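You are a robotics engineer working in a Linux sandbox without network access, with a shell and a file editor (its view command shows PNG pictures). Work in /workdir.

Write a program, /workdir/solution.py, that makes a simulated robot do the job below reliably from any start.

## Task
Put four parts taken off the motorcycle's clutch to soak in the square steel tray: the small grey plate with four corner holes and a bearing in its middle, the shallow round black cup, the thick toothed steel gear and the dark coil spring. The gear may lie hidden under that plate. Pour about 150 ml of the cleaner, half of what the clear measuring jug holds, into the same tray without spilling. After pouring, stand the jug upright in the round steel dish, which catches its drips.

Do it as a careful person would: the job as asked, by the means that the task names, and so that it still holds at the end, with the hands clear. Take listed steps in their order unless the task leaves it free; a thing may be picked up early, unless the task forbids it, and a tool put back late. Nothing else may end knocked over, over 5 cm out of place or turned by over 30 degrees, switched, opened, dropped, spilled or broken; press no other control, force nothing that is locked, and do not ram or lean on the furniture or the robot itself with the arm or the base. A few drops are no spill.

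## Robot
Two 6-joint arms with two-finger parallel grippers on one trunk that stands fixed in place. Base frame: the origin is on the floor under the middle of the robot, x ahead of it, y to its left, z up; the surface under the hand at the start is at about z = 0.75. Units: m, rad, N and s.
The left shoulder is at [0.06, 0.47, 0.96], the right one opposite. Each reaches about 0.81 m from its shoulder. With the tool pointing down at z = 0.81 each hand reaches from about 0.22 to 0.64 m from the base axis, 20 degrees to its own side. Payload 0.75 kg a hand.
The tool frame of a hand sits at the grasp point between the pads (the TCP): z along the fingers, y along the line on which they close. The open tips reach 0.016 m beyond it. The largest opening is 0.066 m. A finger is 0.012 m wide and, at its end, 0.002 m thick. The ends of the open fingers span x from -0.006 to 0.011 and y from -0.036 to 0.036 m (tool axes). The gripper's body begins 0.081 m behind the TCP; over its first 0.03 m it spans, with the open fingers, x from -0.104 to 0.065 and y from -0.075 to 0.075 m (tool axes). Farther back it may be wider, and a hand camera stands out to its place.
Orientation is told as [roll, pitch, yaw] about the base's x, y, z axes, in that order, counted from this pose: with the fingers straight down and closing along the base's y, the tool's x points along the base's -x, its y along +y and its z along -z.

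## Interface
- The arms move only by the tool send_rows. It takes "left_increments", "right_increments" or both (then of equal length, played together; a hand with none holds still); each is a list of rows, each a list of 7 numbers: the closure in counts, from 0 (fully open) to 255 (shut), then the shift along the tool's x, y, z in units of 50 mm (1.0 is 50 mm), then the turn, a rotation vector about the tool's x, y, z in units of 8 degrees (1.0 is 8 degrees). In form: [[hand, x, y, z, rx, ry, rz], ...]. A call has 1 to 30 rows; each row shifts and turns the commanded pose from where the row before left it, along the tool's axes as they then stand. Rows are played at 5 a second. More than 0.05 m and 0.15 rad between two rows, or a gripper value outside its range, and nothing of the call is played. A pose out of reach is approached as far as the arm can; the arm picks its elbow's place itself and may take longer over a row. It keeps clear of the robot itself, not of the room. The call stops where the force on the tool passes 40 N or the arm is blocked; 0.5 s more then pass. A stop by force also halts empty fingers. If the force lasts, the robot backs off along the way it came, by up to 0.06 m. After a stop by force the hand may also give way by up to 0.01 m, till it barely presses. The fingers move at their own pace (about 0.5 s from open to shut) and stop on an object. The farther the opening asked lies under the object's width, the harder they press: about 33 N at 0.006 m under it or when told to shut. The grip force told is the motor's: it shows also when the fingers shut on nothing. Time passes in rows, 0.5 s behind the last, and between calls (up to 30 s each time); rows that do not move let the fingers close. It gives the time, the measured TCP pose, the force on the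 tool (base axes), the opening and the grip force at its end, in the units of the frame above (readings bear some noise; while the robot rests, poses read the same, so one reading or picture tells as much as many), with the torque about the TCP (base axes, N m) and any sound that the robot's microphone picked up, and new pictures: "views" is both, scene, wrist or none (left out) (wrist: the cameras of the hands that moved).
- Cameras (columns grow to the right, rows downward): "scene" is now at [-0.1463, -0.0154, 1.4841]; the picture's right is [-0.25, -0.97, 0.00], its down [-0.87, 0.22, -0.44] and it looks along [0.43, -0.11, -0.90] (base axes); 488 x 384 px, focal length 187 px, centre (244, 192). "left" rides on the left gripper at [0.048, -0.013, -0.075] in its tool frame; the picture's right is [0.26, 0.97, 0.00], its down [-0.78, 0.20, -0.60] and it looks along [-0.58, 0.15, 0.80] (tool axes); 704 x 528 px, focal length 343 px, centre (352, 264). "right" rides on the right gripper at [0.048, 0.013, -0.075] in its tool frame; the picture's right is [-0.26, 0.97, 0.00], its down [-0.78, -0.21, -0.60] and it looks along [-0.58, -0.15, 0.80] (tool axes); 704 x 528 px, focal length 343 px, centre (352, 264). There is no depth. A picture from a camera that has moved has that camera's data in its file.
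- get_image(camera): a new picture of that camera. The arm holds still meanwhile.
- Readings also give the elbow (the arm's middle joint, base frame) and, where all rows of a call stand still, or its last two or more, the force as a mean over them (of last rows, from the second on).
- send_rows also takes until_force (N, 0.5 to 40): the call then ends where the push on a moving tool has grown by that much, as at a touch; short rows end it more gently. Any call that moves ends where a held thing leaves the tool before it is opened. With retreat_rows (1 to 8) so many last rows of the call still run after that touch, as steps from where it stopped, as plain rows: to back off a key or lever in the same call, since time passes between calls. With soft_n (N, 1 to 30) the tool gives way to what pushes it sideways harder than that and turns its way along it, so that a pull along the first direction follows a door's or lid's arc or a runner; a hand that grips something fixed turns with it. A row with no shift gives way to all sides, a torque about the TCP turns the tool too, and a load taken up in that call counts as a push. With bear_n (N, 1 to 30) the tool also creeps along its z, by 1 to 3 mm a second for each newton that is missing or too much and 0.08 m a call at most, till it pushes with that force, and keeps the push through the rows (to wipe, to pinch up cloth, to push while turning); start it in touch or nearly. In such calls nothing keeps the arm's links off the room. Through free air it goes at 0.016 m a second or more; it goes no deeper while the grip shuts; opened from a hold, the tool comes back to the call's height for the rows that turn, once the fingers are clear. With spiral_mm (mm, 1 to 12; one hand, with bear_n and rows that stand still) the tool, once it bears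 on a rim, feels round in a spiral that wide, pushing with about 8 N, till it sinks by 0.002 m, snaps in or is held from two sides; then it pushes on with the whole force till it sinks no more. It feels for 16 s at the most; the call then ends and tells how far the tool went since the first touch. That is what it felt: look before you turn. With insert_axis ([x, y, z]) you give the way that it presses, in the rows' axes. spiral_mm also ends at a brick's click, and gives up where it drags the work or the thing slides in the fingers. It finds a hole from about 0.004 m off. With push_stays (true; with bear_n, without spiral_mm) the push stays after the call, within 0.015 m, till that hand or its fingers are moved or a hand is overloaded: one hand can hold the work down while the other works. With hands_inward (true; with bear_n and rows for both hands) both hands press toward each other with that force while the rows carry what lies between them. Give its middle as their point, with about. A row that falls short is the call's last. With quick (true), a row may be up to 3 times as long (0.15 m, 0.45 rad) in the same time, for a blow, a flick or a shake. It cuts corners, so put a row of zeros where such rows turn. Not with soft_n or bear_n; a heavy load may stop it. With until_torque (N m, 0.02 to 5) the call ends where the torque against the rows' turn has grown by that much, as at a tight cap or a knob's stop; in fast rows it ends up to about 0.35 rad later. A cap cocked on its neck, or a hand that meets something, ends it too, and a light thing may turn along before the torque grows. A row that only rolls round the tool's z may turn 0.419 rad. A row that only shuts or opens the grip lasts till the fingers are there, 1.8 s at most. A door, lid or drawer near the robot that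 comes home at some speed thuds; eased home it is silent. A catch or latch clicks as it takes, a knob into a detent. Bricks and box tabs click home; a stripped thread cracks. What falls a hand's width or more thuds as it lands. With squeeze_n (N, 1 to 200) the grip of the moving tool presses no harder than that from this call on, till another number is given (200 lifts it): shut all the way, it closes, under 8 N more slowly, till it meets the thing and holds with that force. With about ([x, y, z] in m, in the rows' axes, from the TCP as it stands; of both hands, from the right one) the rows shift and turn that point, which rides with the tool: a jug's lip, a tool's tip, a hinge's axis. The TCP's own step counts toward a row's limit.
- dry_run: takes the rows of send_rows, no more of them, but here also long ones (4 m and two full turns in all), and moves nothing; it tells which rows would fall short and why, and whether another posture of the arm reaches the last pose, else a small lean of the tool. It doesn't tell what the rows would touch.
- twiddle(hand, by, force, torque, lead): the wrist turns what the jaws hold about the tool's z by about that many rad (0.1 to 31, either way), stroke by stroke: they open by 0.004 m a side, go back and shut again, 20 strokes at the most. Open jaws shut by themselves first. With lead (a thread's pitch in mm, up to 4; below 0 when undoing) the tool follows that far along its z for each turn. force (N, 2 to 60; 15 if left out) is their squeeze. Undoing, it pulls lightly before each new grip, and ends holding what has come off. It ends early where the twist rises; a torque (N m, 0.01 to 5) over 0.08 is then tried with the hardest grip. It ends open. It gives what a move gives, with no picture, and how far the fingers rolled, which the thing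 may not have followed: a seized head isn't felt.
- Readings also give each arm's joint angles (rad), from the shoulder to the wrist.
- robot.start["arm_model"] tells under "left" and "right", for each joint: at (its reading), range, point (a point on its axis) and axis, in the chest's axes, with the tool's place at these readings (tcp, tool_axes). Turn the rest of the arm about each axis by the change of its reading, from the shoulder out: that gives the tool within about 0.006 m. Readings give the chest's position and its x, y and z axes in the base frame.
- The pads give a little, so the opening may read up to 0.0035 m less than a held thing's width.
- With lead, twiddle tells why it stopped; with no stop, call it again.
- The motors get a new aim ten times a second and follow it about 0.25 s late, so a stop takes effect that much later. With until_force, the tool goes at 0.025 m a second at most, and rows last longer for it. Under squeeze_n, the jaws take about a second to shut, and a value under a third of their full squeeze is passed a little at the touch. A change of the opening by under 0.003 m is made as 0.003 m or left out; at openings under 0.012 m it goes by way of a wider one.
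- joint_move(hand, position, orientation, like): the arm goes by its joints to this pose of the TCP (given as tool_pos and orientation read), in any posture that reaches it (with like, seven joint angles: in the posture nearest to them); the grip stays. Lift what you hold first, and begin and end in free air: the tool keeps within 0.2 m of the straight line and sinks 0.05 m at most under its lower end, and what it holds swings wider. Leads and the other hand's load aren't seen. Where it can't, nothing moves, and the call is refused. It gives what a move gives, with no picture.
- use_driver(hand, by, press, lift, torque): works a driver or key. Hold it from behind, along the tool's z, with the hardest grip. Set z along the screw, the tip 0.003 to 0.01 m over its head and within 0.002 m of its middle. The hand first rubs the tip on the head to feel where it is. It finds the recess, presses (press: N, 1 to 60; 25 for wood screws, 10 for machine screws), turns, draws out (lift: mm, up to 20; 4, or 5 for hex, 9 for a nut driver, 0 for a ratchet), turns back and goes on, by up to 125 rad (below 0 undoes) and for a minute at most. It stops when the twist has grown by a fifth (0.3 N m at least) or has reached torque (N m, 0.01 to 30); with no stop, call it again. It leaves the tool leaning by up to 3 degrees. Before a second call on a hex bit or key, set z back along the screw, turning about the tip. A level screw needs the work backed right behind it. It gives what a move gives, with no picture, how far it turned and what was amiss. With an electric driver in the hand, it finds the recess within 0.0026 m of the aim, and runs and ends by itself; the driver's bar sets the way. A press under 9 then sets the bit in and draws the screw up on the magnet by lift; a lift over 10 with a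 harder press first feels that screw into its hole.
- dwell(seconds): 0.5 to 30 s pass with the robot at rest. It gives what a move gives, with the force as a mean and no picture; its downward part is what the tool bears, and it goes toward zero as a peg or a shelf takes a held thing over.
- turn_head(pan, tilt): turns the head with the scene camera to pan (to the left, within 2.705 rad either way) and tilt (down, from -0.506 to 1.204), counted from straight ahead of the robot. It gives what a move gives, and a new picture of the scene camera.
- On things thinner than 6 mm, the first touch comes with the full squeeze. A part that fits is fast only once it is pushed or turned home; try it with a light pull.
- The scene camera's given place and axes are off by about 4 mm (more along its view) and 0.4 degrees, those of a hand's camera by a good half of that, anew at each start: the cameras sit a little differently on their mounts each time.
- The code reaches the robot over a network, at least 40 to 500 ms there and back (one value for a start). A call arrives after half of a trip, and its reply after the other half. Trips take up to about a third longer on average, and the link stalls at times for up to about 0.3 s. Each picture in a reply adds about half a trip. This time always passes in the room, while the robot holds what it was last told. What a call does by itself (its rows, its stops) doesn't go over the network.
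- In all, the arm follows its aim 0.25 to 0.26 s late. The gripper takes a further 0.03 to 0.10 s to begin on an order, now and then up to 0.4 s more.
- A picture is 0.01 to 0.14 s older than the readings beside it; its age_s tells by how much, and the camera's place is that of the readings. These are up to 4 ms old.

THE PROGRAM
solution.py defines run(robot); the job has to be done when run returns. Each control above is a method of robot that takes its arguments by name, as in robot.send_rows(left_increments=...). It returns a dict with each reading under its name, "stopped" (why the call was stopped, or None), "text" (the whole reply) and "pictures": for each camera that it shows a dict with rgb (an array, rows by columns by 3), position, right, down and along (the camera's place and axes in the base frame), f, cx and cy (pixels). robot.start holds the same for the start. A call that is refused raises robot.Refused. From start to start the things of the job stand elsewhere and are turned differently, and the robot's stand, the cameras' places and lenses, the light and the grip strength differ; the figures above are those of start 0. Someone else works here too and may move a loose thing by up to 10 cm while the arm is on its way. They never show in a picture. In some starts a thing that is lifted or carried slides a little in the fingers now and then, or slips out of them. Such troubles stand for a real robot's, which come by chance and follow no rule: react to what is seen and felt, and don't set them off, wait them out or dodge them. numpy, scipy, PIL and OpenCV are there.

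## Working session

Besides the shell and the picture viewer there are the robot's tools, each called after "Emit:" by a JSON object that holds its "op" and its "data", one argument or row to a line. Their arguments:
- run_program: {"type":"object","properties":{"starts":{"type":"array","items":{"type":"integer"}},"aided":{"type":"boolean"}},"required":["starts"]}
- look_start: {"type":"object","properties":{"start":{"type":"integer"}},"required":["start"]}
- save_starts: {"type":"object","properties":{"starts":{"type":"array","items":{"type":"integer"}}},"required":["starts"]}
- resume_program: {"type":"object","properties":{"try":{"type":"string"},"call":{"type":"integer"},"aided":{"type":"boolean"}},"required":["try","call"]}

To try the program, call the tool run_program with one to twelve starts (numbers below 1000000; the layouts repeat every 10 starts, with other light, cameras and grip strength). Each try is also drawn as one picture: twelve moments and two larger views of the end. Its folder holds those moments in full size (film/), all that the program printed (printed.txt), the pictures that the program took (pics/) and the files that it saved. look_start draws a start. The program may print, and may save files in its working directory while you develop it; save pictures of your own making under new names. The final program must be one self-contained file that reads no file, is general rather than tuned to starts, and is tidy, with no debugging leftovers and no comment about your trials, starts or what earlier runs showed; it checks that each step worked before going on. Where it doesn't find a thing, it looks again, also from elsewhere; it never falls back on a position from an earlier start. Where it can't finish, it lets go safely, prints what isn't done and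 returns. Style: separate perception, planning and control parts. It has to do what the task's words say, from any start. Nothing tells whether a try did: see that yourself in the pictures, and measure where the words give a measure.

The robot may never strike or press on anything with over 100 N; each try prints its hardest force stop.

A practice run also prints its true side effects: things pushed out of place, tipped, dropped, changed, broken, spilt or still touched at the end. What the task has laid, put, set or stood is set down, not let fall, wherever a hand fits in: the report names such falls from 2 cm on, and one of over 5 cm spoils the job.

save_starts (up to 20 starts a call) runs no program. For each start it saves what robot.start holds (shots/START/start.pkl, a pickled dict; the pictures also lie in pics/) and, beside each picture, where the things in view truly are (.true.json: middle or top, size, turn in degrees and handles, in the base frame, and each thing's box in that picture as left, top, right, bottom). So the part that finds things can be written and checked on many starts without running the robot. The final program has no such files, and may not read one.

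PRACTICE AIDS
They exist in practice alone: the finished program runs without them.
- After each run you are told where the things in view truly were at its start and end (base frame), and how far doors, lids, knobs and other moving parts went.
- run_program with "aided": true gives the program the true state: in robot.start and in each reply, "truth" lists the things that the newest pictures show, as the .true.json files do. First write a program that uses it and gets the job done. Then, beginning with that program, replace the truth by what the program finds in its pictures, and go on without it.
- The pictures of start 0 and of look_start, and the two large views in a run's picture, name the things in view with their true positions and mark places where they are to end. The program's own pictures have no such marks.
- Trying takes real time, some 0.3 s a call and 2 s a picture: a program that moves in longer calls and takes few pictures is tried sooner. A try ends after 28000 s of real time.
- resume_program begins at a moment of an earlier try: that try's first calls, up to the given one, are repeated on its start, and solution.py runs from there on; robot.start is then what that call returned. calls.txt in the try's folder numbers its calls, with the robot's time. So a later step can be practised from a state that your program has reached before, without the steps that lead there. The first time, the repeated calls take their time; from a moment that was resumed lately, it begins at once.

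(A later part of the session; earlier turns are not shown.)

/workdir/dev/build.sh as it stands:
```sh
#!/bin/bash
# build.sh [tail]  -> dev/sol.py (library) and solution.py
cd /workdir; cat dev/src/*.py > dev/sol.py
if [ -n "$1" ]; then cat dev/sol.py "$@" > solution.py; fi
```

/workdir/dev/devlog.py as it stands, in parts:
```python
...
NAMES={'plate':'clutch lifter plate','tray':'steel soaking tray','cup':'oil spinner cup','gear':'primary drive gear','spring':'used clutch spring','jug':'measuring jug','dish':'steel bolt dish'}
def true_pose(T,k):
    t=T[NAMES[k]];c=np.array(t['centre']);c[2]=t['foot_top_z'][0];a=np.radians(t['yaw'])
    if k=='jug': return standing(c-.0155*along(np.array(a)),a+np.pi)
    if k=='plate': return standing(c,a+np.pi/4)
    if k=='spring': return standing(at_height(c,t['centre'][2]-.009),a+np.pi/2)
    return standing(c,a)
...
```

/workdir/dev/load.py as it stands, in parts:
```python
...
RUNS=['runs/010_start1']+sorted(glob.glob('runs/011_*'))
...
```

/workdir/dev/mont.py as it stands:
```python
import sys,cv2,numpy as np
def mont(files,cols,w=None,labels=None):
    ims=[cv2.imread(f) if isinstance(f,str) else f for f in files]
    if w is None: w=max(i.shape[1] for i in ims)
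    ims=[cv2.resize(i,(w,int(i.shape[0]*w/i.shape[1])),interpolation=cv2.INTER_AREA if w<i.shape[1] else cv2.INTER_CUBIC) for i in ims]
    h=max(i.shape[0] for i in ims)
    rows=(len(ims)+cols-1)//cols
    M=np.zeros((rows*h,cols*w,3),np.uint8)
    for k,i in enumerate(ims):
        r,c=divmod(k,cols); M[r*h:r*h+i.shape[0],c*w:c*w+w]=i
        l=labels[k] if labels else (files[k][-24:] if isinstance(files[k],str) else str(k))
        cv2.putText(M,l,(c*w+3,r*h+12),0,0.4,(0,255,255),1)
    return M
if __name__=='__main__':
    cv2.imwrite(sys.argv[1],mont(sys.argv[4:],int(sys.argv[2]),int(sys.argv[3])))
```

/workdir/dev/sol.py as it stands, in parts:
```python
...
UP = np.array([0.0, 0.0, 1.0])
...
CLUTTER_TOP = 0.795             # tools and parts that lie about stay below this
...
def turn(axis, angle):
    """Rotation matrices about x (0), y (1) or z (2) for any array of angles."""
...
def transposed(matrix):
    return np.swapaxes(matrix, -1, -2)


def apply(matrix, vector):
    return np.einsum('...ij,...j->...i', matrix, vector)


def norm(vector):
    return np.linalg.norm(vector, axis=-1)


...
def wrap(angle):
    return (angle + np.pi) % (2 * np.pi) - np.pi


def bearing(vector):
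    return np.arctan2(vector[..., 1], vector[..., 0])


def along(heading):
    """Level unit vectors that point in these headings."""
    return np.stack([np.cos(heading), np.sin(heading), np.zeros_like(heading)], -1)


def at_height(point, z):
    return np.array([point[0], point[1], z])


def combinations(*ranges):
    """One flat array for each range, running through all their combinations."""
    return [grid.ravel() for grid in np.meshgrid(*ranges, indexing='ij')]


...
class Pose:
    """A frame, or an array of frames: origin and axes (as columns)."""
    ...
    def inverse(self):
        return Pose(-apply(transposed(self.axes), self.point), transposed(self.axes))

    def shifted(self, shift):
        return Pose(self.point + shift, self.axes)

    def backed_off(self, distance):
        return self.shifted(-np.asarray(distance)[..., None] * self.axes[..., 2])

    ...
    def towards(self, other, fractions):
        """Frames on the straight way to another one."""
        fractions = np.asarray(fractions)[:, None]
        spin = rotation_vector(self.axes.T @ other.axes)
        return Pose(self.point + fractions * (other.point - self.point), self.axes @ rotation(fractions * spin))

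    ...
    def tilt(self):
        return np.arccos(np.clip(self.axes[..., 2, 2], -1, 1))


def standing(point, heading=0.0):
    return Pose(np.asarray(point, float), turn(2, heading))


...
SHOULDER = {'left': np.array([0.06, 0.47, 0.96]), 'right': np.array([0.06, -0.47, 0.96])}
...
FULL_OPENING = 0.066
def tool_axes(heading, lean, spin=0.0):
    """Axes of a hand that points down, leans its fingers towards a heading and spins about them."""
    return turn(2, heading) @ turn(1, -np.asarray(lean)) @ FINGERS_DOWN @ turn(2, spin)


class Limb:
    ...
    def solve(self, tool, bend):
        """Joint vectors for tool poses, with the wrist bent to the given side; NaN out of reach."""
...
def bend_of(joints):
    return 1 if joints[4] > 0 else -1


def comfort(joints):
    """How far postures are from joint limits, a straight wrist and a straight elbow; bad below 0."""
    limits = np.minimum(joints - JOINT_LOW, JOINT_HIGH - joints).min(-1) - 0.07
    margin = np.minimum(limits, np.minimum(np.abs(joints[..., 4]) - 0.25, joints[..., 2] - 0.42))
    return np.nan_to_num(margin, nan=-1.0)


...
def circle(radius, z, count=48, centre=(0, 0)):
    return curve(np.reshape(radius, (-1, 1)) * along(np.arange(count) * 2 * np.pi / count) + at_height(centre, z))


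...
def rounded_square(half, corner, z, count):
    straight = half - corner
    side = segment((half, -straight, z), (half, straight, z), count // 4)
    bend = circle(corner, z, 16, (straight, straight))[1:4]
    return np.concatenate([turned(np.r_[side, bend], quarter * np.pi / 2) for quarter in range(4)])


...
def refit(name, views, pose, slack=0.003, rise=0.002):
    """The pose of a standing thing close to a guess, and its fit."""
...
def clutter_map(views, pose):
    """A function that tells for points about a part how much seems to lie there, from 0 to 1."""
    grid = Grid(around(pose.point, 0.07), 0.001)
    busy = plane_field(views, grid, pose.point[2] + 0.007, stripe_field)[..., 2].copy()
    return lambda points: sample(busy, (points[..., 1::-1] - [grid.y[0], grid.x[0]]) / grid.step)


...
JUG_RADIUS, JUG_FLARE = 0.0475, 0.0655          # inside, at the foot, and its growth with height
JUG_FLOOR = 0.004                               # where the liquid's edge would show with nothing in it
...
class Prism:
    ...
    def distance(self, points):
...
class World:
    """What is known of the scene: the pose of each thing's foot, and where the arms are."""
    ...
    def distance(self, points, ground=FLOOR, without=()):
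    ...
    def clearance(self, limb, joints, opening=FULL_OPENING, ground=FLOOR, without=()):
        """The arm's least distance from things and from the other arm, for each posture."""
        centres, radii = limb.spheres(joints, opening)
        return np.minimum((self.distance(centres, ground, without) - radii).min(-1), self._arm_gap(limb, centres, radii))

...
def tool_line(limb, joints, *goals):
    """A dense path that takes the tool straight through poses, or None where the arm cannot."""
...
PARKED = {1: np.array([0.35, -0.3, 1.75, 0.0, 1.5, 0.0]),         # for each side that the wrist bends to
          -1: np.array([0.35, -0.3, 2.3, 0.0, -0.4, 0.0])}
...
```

```bash
cd /workdir; cat > dev/src/50_plan.py <<'E'

# ======================================================================================
# Planning: taking, carrying and setting down
# ======================================================================================

CARRY_HEIGHT = {'part': 0.804, 'jug': 0.815}    # of a carried thing's foot
TRAY_FLOOR, DISH_FLOOR = 0.002, 0.004           # above their feet


def rings(*radii_and_heights):
    return np.concatenate([circle(radius, z, 16)[:, :3] for radius, z in radii_and_heights])


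HULLS = {
    'tray': rounded_square(0.085, 0.014, 0.04, 16)[:, :3],
    'dish': rings((0.078, 0.031)),
    'jug': np.r_[rings((0.05, 0), (0.054, 0.07), (0.06, 0.145)), [(0.071, 0, 0.145), (-0.1, 0, 0.03), (-0.1, 0, 0.13)]],
    'plate': rounded_square(0.027, 0.009, 0, 8)[:, :3],
    'cup': rings((0.028, 0)),
    'gear': rings((0.029, 0)),
    'spring': np.array([(x, y, z) for x in (-0.017, 0, 0.017) for y, z in ((-0.009, 0.009), (0, 0), (0.009, 0.009))]),
}


@dataclass(frozen=True)
class Load:
    """A thing in a hand: its pose in the tool frame, its width, and the opening that frees it."""
    name: str
    seat: Pose
    width: float
    opening: float

    def tool_for(self, pose):
        return pose @ self.seat.inverse()

    def room(self, world, limb, joints, ground=-1.0):
        """The least distance of the opened hand, its arm and the load from other things, for each posture."""
        hull = (limb.tool(joints) @ self.seat).carry(HULLS[self.name])
        return np.minimum(world.clearance(limb, joints, self.opening, ground, (self.name,)),
                          world.distance(hull, -1.0, (self.name,)).min(-1))


@dataclass(frozen=True)
class Plan:
    """A way to do a step. Its merit is 1 at best, and it is unsafe below 0."""
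    merit: float
    tool: Pose = None
    load: Load = None
    path: np.ndarray = None
    bend: int = 1


NO_PLAN = Plan(-np.inf)


def best_of(plans, enough=np.inf):
    best = NO_PLAN
    for plan in plans:
        best = plan if plan.merit > best.merit else best
        if best.merit >= enough:
            break
    return best


def merit_of(room, ample_room, ease):
    return np.minimum(np.minimum(room / ample_room, (ease + 0.02) / 0.17), 1)


@dataclass(frozen=True)
class Grip:
    """A way to pinch a part: its width there, the finger tips' height on it, and the hand's headings on it."""
    width: float
    height: float
    headings: np.ndarray
    cost: float = 0.0


ALL_ROUND = np.radians(np.arange(0, 360, 5))
GRIPS = {
    'plate': [Grip(0.033, 0.0055, ALL_ROUND), Grip(0.0536, 0.001, np.radians([0, 90, 180, 270]), 0.6)],
    'cup': [Grip(0.055, 0.003, ALL_ROUND)],
    'gear': [Grip(0.057, 0.003, ALL_ROUND)],
    'spring': [Grip(0.018, 0.003, np.radians([-8, 0, 8, 172, 180, 188])), Grip(0.034, 0.003, np.radians([90, 270]), 0.5)],
}
PAD = np.array([0.005, 0.0, 0.009])     # the spot of the pads that pinches, in the tool frame
FINGER_END = np.array([(-0.005, 0.0, 0.016), (0.011, 0.0, 0.016)])
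PICK_RISE = 0.04                        # from where the hand comes down on a part


def pinches(world, limb, name, grip, clutter, tried):
    """The best way to take a part with a given grip, from above, avoiding headings that have failed."""
    part = world.things[name]
    opening = min(FULL_OPENING, grip.width + 0.018)
    heading, lean = combinations(part.heading() + grip.headings, np.arange(0.1, 0.9, 0.04))
    axes = tool_axes(heading, lean)
    point = part.point - apply(axes, PAD)
    point[:, 2] = part.point[2] + grip.height - (FINGER_END @ transposed(axes))[..., 2].min(-1)
    tools = Pose(point, axes)
    joints = limb.solve(tools, 1)
    ease = np.minimum(comfort(joints), comfort(limb.solve(tools.shifted(0.06 * UP), 1)))
    keep = np.flatnonzero(ease > -0.02)
    if not len(keep):
        return NO_PLAN
    landing = np.array([(x, side * (opening / 2 + y), 0) for x in np.linspace(-0.014, 0.008, 12)
                        for y in np.linspace(0.002, 0.014, 7) for side in (-1, 1)])
    busy = clutter(standing(part.point, heading[keep]).carry(landing)).mean(-1)
    room = world.clearance(limb, joints[keep], opening, -1.0, (name,))
    merit = merit_of(room + 0.003, 0.009, ease[keep] + 0.07) - grip.cost - 0.8 * busy - 0.7 * lean[keep] ** 2
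    for failed in tried:
        merit -= 0.3 * np.exp(-(wrap(heading[keep] - failed) / 0.25) ** 2)
    tool = tools[keep[np.argmax(merit)]]
    return Plan(merit.max(), tool, Load(name, tool.inverse() @ part, grip.width, opening))


def plan_pick(world, limb, name, clutter, tried):
    return best_of(pinches(world, limb, name, grip, clutter, tried) for grip in GRIPS[name])


def plan_place(world, limb, load):
    """Where to set a part down in the tray: level if possible, with room for the hand and for the other parts."""
    tray, tries = world.things['tray'], 3000
    draw = np.random.default_rng(0).uniform
    spots = np.c_[draw(-0.052, 0.052, (tries, 2)), np.full(tries, TRAY_FLOOR)]
    swing, tip = draw(-1.7, 1.7, tries), np.maximum(0, draw(-0.15, 0.3, tries))
    lean = np.arccos(-load.seat.axes[2, 2])
    axes = tool_axes(bearing(tray.point - limb.base.point) + swing, lean - tip)
    underside = np.r_[load.seat.carry(HULLS[load.name]), FINGER_END] @ transposed(axes)
    point = tray.carry(spots) - apply(axes, load.seat.point)
    point[:, 2] = tray.point[2] + TRAY_FLOOR + 0.001 - underside[..., 2].min(-1)
    tools = Pose(point, axes)
    joints = limb.solve(tools, 1)
    ease = np.minimum(comfort(joints), comfort(limb.solve(tools.shifted(0.06 * UP), 1)))
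    keep = np.flatnonzero(ease > 0)
    if not len(keep):
        return NO_PLAN
    cornered = np.minimum(np.abs(spots[keep, :2]), 0.04).sum(-1) / 0.08
    merit = merit_of(load.room(world, limb, joints[keep]), 0.011, ease[keep])
    best = np.argmax(merit + 0.4 * cornered - 0.8 * tip[keep] - 0.04 * np.abs(swing[keep]))
    return Plan(merit[best], tools[keep[best]], load)


def plan_carry(world, limb, joints, load, goal):
    """A low path that takes a load, as upright as it is, from one hovering pose to another, round what stands between."""
    start = limb.tool(joints) @ load.seat
    swing = wrap(goal.heading() - start.heading())
    leaning = Pose(goal.point, turn(2, -swing) @ goal.axes)
    shares = np.linspace(0, 1, 7)[1:]
    sideways = np.cross(UP, along(bearing(goal.point - start.point)))
    detours = [aside * sideways + rise * UP for rise in (0, 0.04, 0.12) for aside in (0, 0.05, -0.05, 0.11, -0.11, 0.18, -0.18)]

    def attempt(swing, detour):
        poses = start.towards(leaning, shares)
        poses = Pose(poses.point + np.minimum(1, 2 * np.sin(np.pi * shares))[:, None] * detour, turn(2, swing * shares) @ poses.axes)
        path = tool_line(limb, joints, *(load.tool_for(poses[i]) for i in range(len(shares))))
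        if path is None:
            return NO_PLAN
        merit = merit_of(load.room(world, limb, path[::3], CLUTTER_TOP - 0.015).min(), 0.01, comfort(path).min())
        return Plan(merit - 0.6 * norm(detour) - 2 * detour[2] - 0.02 * abs(swing), path=path)

    swings = [swing] + [swing - 2 * np.pi * np.sign(swing)] * bool(abs(swing) > 2)
    return best_of((attempt(swing, detour) for detour in detours for swing in swings), enough=0.7)


# ======================================================================================
# Planning: the jug
# ======================================================================================

LIP = np.array([0.0705, 0.0, 0.145])
HANDLE_RADIUS, HANDLE_THICKNESS, HANDLE_OPENING = 0.0965, 0.009, 0.036
HANDLE_APPROACH = 0.05
STEEPEST_POUR = np.radians(80)


def pouring(tray, heading, tilts):
    """Poses of the jug as it tips towards a heading, with its lip low over the middle of the tray."""
    tilts = np.asarray(tilts, float)
    height = np.maximum(tray.point[2] + 0.1, CARRY_HEIGHT['jug'] + 0.005 + LIP[2] * np.cos(tilts) - 0.02 * np.sin(tilts))
    axes = turn(2, heading) @ turn(1, tilts)
    lip = at_height(tray.point, 0) - 0.025 * along(heading) + height[..., None] * UP
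    return Pose(lip - apply(axes, LIP), axes)


def plan_pour(world, limb, joints, load):
    """The way to the side of the tray from which the hand can best tip the jug."""
    tray = world.things['tray']
    now = (limb.tool(joints) @ load.seat).heading()
    options = []
    for heading in ALL_ROUND[::2]:
        poses = pouring(tray, heading, np.linspace(0, STEEPEST_POUR, 12))
        tipping = limb.solve(load.tool_for(poses), bend_of(joints))
        if comfort(tipping).min() > 0 and np.abs(np.diff(tipping, axis=0)).max() < 0.5:
            merit = merit_of(load.room(world, limb, tipping).min(), 0.022, comfort(tipping).min() - 0.05)
            options.append((merit - 0.05 * abs(wrap(heading - now)), poses[0]))
    return best_arrival(world, limb, joints, load, options)


def plan_stand(world, limb, joints, load):
    """The way to above the dish, with the heading at which the hand can best stand the jug in it and leave."""
    dish = world.things['dish']
    now = (limb.tool(joints) @ load.seat).heading()
    options = []
    for heading in ALL_ROUND[::2]:
        above = standing(at_height(dish.point, CARRY_HEIGHT['jug']), heading)
        down = load.tool_for(standing(dish.point + DISH_FLOOR * UP, heading))
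        stages = np.array([limb.solve(tool, bend_of(joints)) for tool in (
            load.tool_for(above), down, down.backed_off(HANDLE_APPROACH), down.backed_off(HANDLE_APPROACH).shifted(0.05 * UP))])
        if comfort(stages).min() > 0 and np.abs(np.diff(stages, axis=0)).max() < 1:
            room = world.clearance(limb, stages, load.opening, CLUTTER_TOP - 0.015, ('jug',)).min()
            options.append((merit_of(room, 0.015, comfort(stages).min() - 0.05) - 0.05 * abs(wrap(heading - now)), above))
    return best_arrival(world, limb, joints, load, options)


def best_arrival(world, limb, joints, load, options):
    """Of several goals, each with its merit, the best one that a load can be carried to."""
    best = NO_PLAN
    for merit, goal in sorted(options, key=lambda option: -option[0])[:12]:
        if merit > best.merit + 0.05:
            carry = plan_carry(world, limb, joints, load, goal)
            best = best_of([best, Plan(min(merit, carry.merit + 0.1), load.tool_for(goal), load, carry.path)])
    return best


def plan_jug_grip(world, limb, steps):
    """The grip on the handle, from its side, that serves best for the given steps after it."""
    jug = world.things['jug']

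    def attempt(side, pitch, bend):
        hold = Pose(np.array([-HANDLE_RADIUS, 0, 0.1 - 0.04 * max(0, pitch - 0.3)]), tool_axes(side * np.pi / 2, np.pi / 2 - pitch))
        hold = hold.backed_off(-0.002)
        tool, load = jug @ hold, Load('jug', hold.inverse(), HANDLE_THICKNESS, HANDLE_OPENING)
        before = tool.backed_off(HANDLE_APPROACH)
        start = limb.solve(before.shifted(0.04 * UP), bend)
        reach = tool_line(limb, start, before, tool) if comfort(start) > 0 else None
        lift = None if reach is None else tool_line(limb, reach[-1], tool.shifted((CARRY_HEIGHT['jug'] - jug.point[2]) * UP))
        if lift is None:
            return NO_PLAN
        room = world.clearance(limb, reach[::3], load.opening, CLUTTER_TOP - 0.015, ('jug',)).min()
        merit, joints = merit_of(room, 0.015, comfort(np.r_[reach, lift]).min()), lift[-1]
        for step in steps:
            plan = step(world, limb, joints, load) if merit > 0 else NO_PLAN
            if plan.merit <= 0:
                return NO_PLAN
            merit, joints = min(merit, plan.merit), plan.path[-1]
        return Plan(merit - 0.5 * abs(pitch - 0.3) - 0.1 * (bend < 0), tool, load, bend=bend)

    return best_of((attempt(side, pitch, bend) for pitch in (0.3, 0.45, 0.15, 0.6) for bend in (1, -1) for side in (1, -1)), enough=0.8)


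def retained(tilt):
    """The millilitres that stay in the jug at a tilt."""
    z = np.linspace(JUG_FLOOR, LIP[2], 300)
    radius = JUG_RADIUS + JUG_FLARE * z
    crest = min(x * -np.sin(tilt) + height * np.cos(tilt) for x, height in ((0.066, LIP[2]),))
    edge = np.clip((z * np.cos(tilt) - crest) / np.sin(tilt) / radius, -1, 1)
    return 1e6 * np.mean(radius ** 2 * (np.arccos(edge) - edge * np.sqrt(1 - edge ** 2))) * (z[-1] - z[0])


def tilt_retaining(millilitres):
    tilts = np.radians(np.arange(88, 20, -0.5))
    return np.interp(millilitres, [retained(tilt) for tilt in tilts], tilts)

E
dev/build.sh; cat > dev/u6.py <<'E'
exec(open('dev/load.py').read())
print([(d,round(retained(np.radians(d)))) for d in range(54,76,2)])
def hd(t): return '%.0f/%.2f'%(np.degrees(bearing(t.axes[:,2])),np.arccos(-t.axes[2,2]))
for run in RUNS[:2]+RUNS[4:]:
    V=load(run);S=[v for v in V if v.tag=='survey'];W=World();t=time.time()
    for h in SHOULDER: W.limbs[h]=[v for v in V if v.camera.limb.side==h][0].camera.limb;W.limbs[h].posture=PARKED[1]
    T={k:true_pose(V[-1].truth,k) for k in NAMES};C=[v for v in V if v.tag=='plate']
    d=refit('plate',C,T['plate'],.008)[0].point-T['plate'].point;d[2]=0
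    for k in T: W.things[k]=T[k].shifted(d)
    out=run[-7:];L=W.limbs['left']
    for k in ('plate','cup','gear','spring'):
        p=plan_pick(W,L,k,clutter_map(C if k!='spring' else [v for v in V if v.tag=='spring'],W.things[k]),[]);q=plan_place(W,L,p.load)
        up=lambda t:(t@p.load.seat).shifted((.804-(t@p.load.seat).point[2])*UP)
        c=plan_carry(W,L,L.solve(p.load.tool_for(up(p.tool)),1),p.load,up(q.tool))
        W.things[k]=standing((q.tool@p.load.seat).point,(q.tool@p.load.seat).heading())
        out+=' | %s %.2f %s > %.2f %s %s c%.2f'%(k[:2],p.merit,hd(p.tool),q.merit,hd(q.tool),((W.things['tray'].inverse()@W.things[k]).point[:2]*1e3).round(),c.merit)
    print(out,'%.1fs'%(time.time()-t));t=time.time();R=W.limbs['right']
    g=plan_jug_grip(W,R,(plan_pour,plan_stand))
    if g.tool is None: print('   no jug plan');continue
    j=R.solve(g.tool.shifted(.065*UP),g.bend);a=plan_pour(W,R,j,g.load);b=plan_stand(W,R,a.path[-1],g.load)
    print('   jug %.2f %s bend %d | pour %.2f %s | stand %.2f %s  %.1fs'%(g.merit,hd(g.tool),g.bend,a.merit,hd(a.tool),b.merit,hd(b.tool),time.time()-t))
E
python dev/u6.py
```

```text
[(54, 414), (56, 368), (58, 323), (60, 281), (62, 240), (64, 202), (66, 167), (68, 134), (70, 104), (72, 77), (74, 53)]
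_start1 | pl 0.32 -7/0.54 > 1.00 3/0.54 [-27. -30.] c1.00 | cu 0.69 -10/0.38 > 1.00 -127/0.38 [21. 36.] c0.96 | ge 0.50 -35/0.50 > 0.50 -34/0.22 [-43.  23.] c0.90 | sp 0.95 -172/0.10 > 0.95 -7/0.06 [ 37. -33.] c0.94 4.8s
   jug 0.97 0/1.27 bend 1 | pour 0.97 30/1.27 | stand 0.97 -10/1.27  0.3s
_start0 | pl 0.07 -27/0.70 > 1.00 1/0.70 [-36.  35.] c0.99 | cu 0.44 -15/0.62 > 1.00 -99/0.62 [41. 23.] c0.87 | ge 0.28 -35/0.74 > 0.68 -137/0.46 [-11. -27.] c0.80 | sp 0.94 8/0.10 > 0.65 58/0.03 [ 43. -38.] c0.95 4.4s
   jug 0.97 0/1.27 bend 1 | pour 0.98 20/1.27 | stand 0.97 -10/1.27  0.2s
_start2 | pl 0.29 -17/0.50 > 1.00 19/0.50 [35. 27.] c0.99 | cu 0.65 -10/0.46 > 1.00 -104/0.46 [-18. -36.] c0.97 | ge 0.49 -35/0.50 > 0.41 -31/0.23 [-40.  24.] c0.86 | sp 0.94 -172/0.10 > 0.60 -11/0.10 [ 50. -37.] c0.94 4.5s
   no jug plan
_start3 | pl 0.12 -22/0.66 > 1.00 37/0.66 [-39.  37.] c0.98 | cu 0.49 -10/0.62 > 1.00 -118/0.60 [ 40. -21.] c0.74 | ge 0.32 -35/0.66 > 0.37 -128/0.51 [-30. -28.] c0.97 | sp 0.94 -8/0.10 > 1.00 -15/0.10 [32. 40.] c1.00 4.2s
   jug 0.98 0/1.27 bend 1 | pour 0.98 20/1.27 | stand 0.98 0/1.27  0.1s
_start4 | pl 0.09 -37/0.66 > 1.00 -121/0.66 [32. 35.] c0.97 | cu 0.39 -15/0.70 > 1.00 37/0.70 [-33. -26.] c0.98 | ge 0.34 -35/0.70 > 0.34 -27/0.68 [-45.  36.] c1.00 | sp 0.94 -8/0.10 > 1.00 -29/0.10 [ 31. -29.] c0.99 4.4s
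   jug 0.92 -0/1.12 bend 1 | pour 1.00 -0/1.12 | stand 0.99 -10/1.12  0.3s
_start5 | pl 0.36 -2/0.46 > 1.00 -96/0.46 [-39.  29.] c0.80 | cu 0.73 -5/0.34 > 1.00 28/0.34 [ 16. -38.] c0.99 | ge 0.56 -35/0.38 > 0.70 -53/0.09 [44. 23.] c0.86 | sp 0.94 -172/0.10 > 0.79 90/0.01 [-40. -35.] c0.97 4.5s
   no jug plan
_start6 | pl 0.09 -22/0.70 > 1.00 8/0.70 [ 30. -35.] c0.99 | cu 0.45 -10/0.70 > 0.99 -102/0.65 [-41. -19.] c0.66 | ge 0.30 -35/0.74 > 0.48 -24/0.67 [-2. 28.] c0.62 | sp 0.95 8/0.10 > 0.71 -120/0.10 [52. 23.] c0.96 5.2s
   jug 0.95 0/1.27 bend 1 | pour 0.97 30/1.27 | stand 0.95 -30/1.27  0.4s
_start7 | pl 0.14 -22/0.66 > 0.96 -126/0.66 [-38. -39.] c0.96 | cu 0.54 -10/0.62 > 1.00 -14/0.62 [ 35. -21.] c1.00 | ge 0.34 -35/0.66 > 1.00 -84/0.50 [-11.  32.] c0.98 | sp 0.94 -8/0.10 > 0.44 -7/0.08 [44. 37.] c1.00 4.5s
   jug 0.98 0/1.27 bend 1 | pour 1.00 0/1.27 | stand 0.98 -20/1.27  0.2s
_start8 | pl 0.33 -7/0.50 > 0.99 -23/0.50 [32. 40.] c0.98 | cu 0.67 -10/0.38 > 1.00 -2/0.38 [ 17. -29.] c1.00 | ge 0.53 -35/0.42 > 1.00 -92/0.29 [-39.  12.] c0.98 | sp 0.94 180/0.10 > 0.55 164/0.18 [-42. -48.] c0.94 5.0s
   jug 0.86 -0/1.12 bend 1 | pour 1.00 -0/1.12 | stand 1.00 -0/1.12  0.3s
_start9 | pl 0.22 -22/0.54 > 1.00 -111/0.54 [32. 35.] c0.97 | cu 0.61 -10/0.50 > 1.00 -8/0.50 [-38.  14.] c1.00 | ge 0.48 -35/0.54 > 0.75 -79/0.44 [  1. -43.] c0.98 | sp 0.94 -172/0.10 > 0.35 31/0.10 [ 46. -15.] c0.93 4.6s
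   jug 0.75 -0/1.12 bend 1 | pour 0.82 30/1.12 | stand 0.97 -10/1.12  3.5s
```

```bash
cd /workdir; cat > dev/u7.py <<'E'
exec(open('dev/load.py').read())
def hd(t): return '%.0f/%.2f'%(np.degrees(bearing(t.axes[:,2])),np.arccos(-t.axes[2,2]))
for run in (RUNS[4],RUNS[7]):
    D=pickle.load(open(run+'/data.pkl','rb'));W=World()
    for h in SHOULDER: W.limbs[h].posture=PARKED[1]
    W.things={k:true_pose(D['shots'][-1]['truth'],k) for k in ('jug','tray','dish')};jug=W.things['jug'];print({k:v.point for k,v in W.things.items()})
    for h in ('right',):
      limb=W.limbs[h]
      for side in (1,-1):
        for bend in (1,-1):
          for pitch in (.15,.3,.45,.6,.8):
            hold = Pose(np.array([-HANDLE_RADIUS, 0, 0.1 - 0.04 * max(0, pitch - 0.3)]), tool_axes(side * np.pi / 2, np.pi / 2 - pitch)).backed_off(-.002)
            tool, load = jug @ hold, Load('jug', hold.inverse(), HANDLE_THICKNESS, HANDLE_OPENING)
            Q=np.array([limb.solve(t,bend) for t in (tool.backed_off(.05).shifted(.04*UP),tool.backed_off(.05),tool,tool.shifted(.065*UP))])
            if comfort(Q).min()<-.5: continue
            a=plan_pour(W,limb,Q[-1],load);b=plan_stand(W,limb,a.path[-1],load) if a.path is not None else NO_PLAN
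            print(h,hd(tool),bend,Q[2].round(2),comfort(Q).round(2),W.clearance(limb,Q,.036,.78,('jug',)).round(3),'%.2f %.2f'%(a.merit,b.merit),hd(a.tool) if a.tool else '')
E
python dev/u7.py
```

```text
{'jug': array([ 0.291 , -0.0362,  0.75  ]), 'tray': array([0.312, 0.25 , 0.75 ]), 'dish': array([ 0.513, -0.224,  0.75 ])}
right 11/1.42 1 [ 1.53  0.94  1.41 -1.63  1.3   2.34] [0.35 0.25 0.21 0.36] [ 0.011 -0.029 -0.022  0.03 ] -inf -inf 
right 11/1.27 1 [ 1.52  0.87  1.42 -1.5   1.19  2.24] [0.42 0.34 0.28 0.42] [ 0.031 -0.009 -0.018  0.042] -inf -inf 
right 11/1.12 1 [ 1.5   0.83  1.41 -1.36  1.1   2.13] [0.47 0.39 0.32 0.45] [ 0.046  0.006 -0.011  0.049] -inf -inf 
right 11/0.97 1 [ 1.47  0.8   1.4  -1.19  1.02  2.  ] [0.51 0.44 0.35 0.47] [ 0.06   0.02  -0.008  0.057] -inf -inf 
right 11/0.77 1 [ 1.42  0.78  1.35 -0.94  0.95  1.77] [0.53 0.47 0.37 0.48] [0.074 0.038 0.002 0.067] -inf -inf 
right 11/1.42 -1 [ 1.53  0.94  1.41  1.52 -1.3  -0.81] [0.35 0.25 0.21 0.36] [ 0.011 -0.029 -0.022  0.03 ] -0.61 0.38 120/1.42
right 11/1.27 -1 [ 1.52  0.87  1.42  1.64 -1.19 -0.9 ] [0.42 0.34 0.28 0.42] [ 0.031 -0.009 -0.018  0.042] -0.75 -0.35 110/1.27
right 11/1.12 -1 [ 1.5   0.83  1.41  1.79 -1.1  -1.01] [0.47 0.39 0.32 0.45] [ 0.046  0.006 -0.011  0.049] -inf -inf 
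right 11/0.97 -1 [ 1.47  0.8   1.4   1.95 -1.02 -1.15] [0.51 0.44 0.35 0.47] [ 0.06   0.02  -0.008  0.057] -inf -inf 
right 11/0.77 -1 [ 1.42  0.78  1.35  2.21 -0.95 -1.37] [0.53 0.47 0.37 0.48] [0.074 0.038 0.002 0.067] -inf -inf 
{'jug': array([0.2935, 0.0189, 0.75  ]), 'tray': array([0.321, 0.247, 0.75 ]), 'dish': array([ 0.486, -0.257,  0.75 ])}
right 54/1.42 1 [ 1.47  0.73  1.91 -2.51  1.    2.85] [0.17 0.09 0.13 0.24] [ 0.011 -0.029 -0.036  0.029] -inf -inf 
right 54/1.27 1 [ 1.46  0.66  1.9  -2.42  0.79  2.75] [0.31 0.2  0.23 0.39] [ 0.031 -0.009 -0.023  0.042] -inf -inf 
right 54/1.12 1 [ 1.45  0.62  1.87 -2.27  0.6   2.6 ] [0.34 0.37 0.35 0.26] [ 0.046  0.006 -0.016  0.049] -inf -inf 
right 54/0.97 1 [ 1.43  0.6   1.82 -1.99  0.43  2.32] [0.19 0.22 0.18 0.15] [ 0.053  0.013 -0.008  0.055] -inf -inf 
right 54/0.77 1 [ 1.4   0.6   1.71 -1.23  0.33  1.55] [0.17 0.12 0.08 0.17] [ 0.052  0.012 -0.005  0.046] -inf -inf 
right 54/1.42 -1 [ 1.47  0.73  1.91  0.63 -1.   -0.29] [0.63 0.5  0.42 0.6 ] [ 0.011 -0.029 -0.036  0.029] -0.56 0.97 120/1.42
right 54/1.27 -1 [ 1.46  0.66  1.9   0.72 -0.79 -0.39] [0.54 0.6  0.49 0.43] [ 0.031 -0.009 -0.023  0.042] -0.70 0.19 100/1.27
right 54/1.12 -1 [ 1.45  0.62  1.87  0.87 -0.6  -0.54] [0.34 0.4  0.35 0.26] [ 0.046  0.006 -0.016  0.049] -inf -inf 
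right 54/0.97 -1 [ 1.43  0.6   1.82  1.15 -0.43 -0.83] [0.19 0.22 0.18 0.15] [ 0.053  0.013 -0.008  0.055] -inf -inf 
right 54/0.77 -1 [ 1.4   0.6   1.71  1.91 -0.33 -1.59] [0.17 0.12 0.08 0.17] [ 0.052  0.012 -0.005  0.046] -inf -inf 
```

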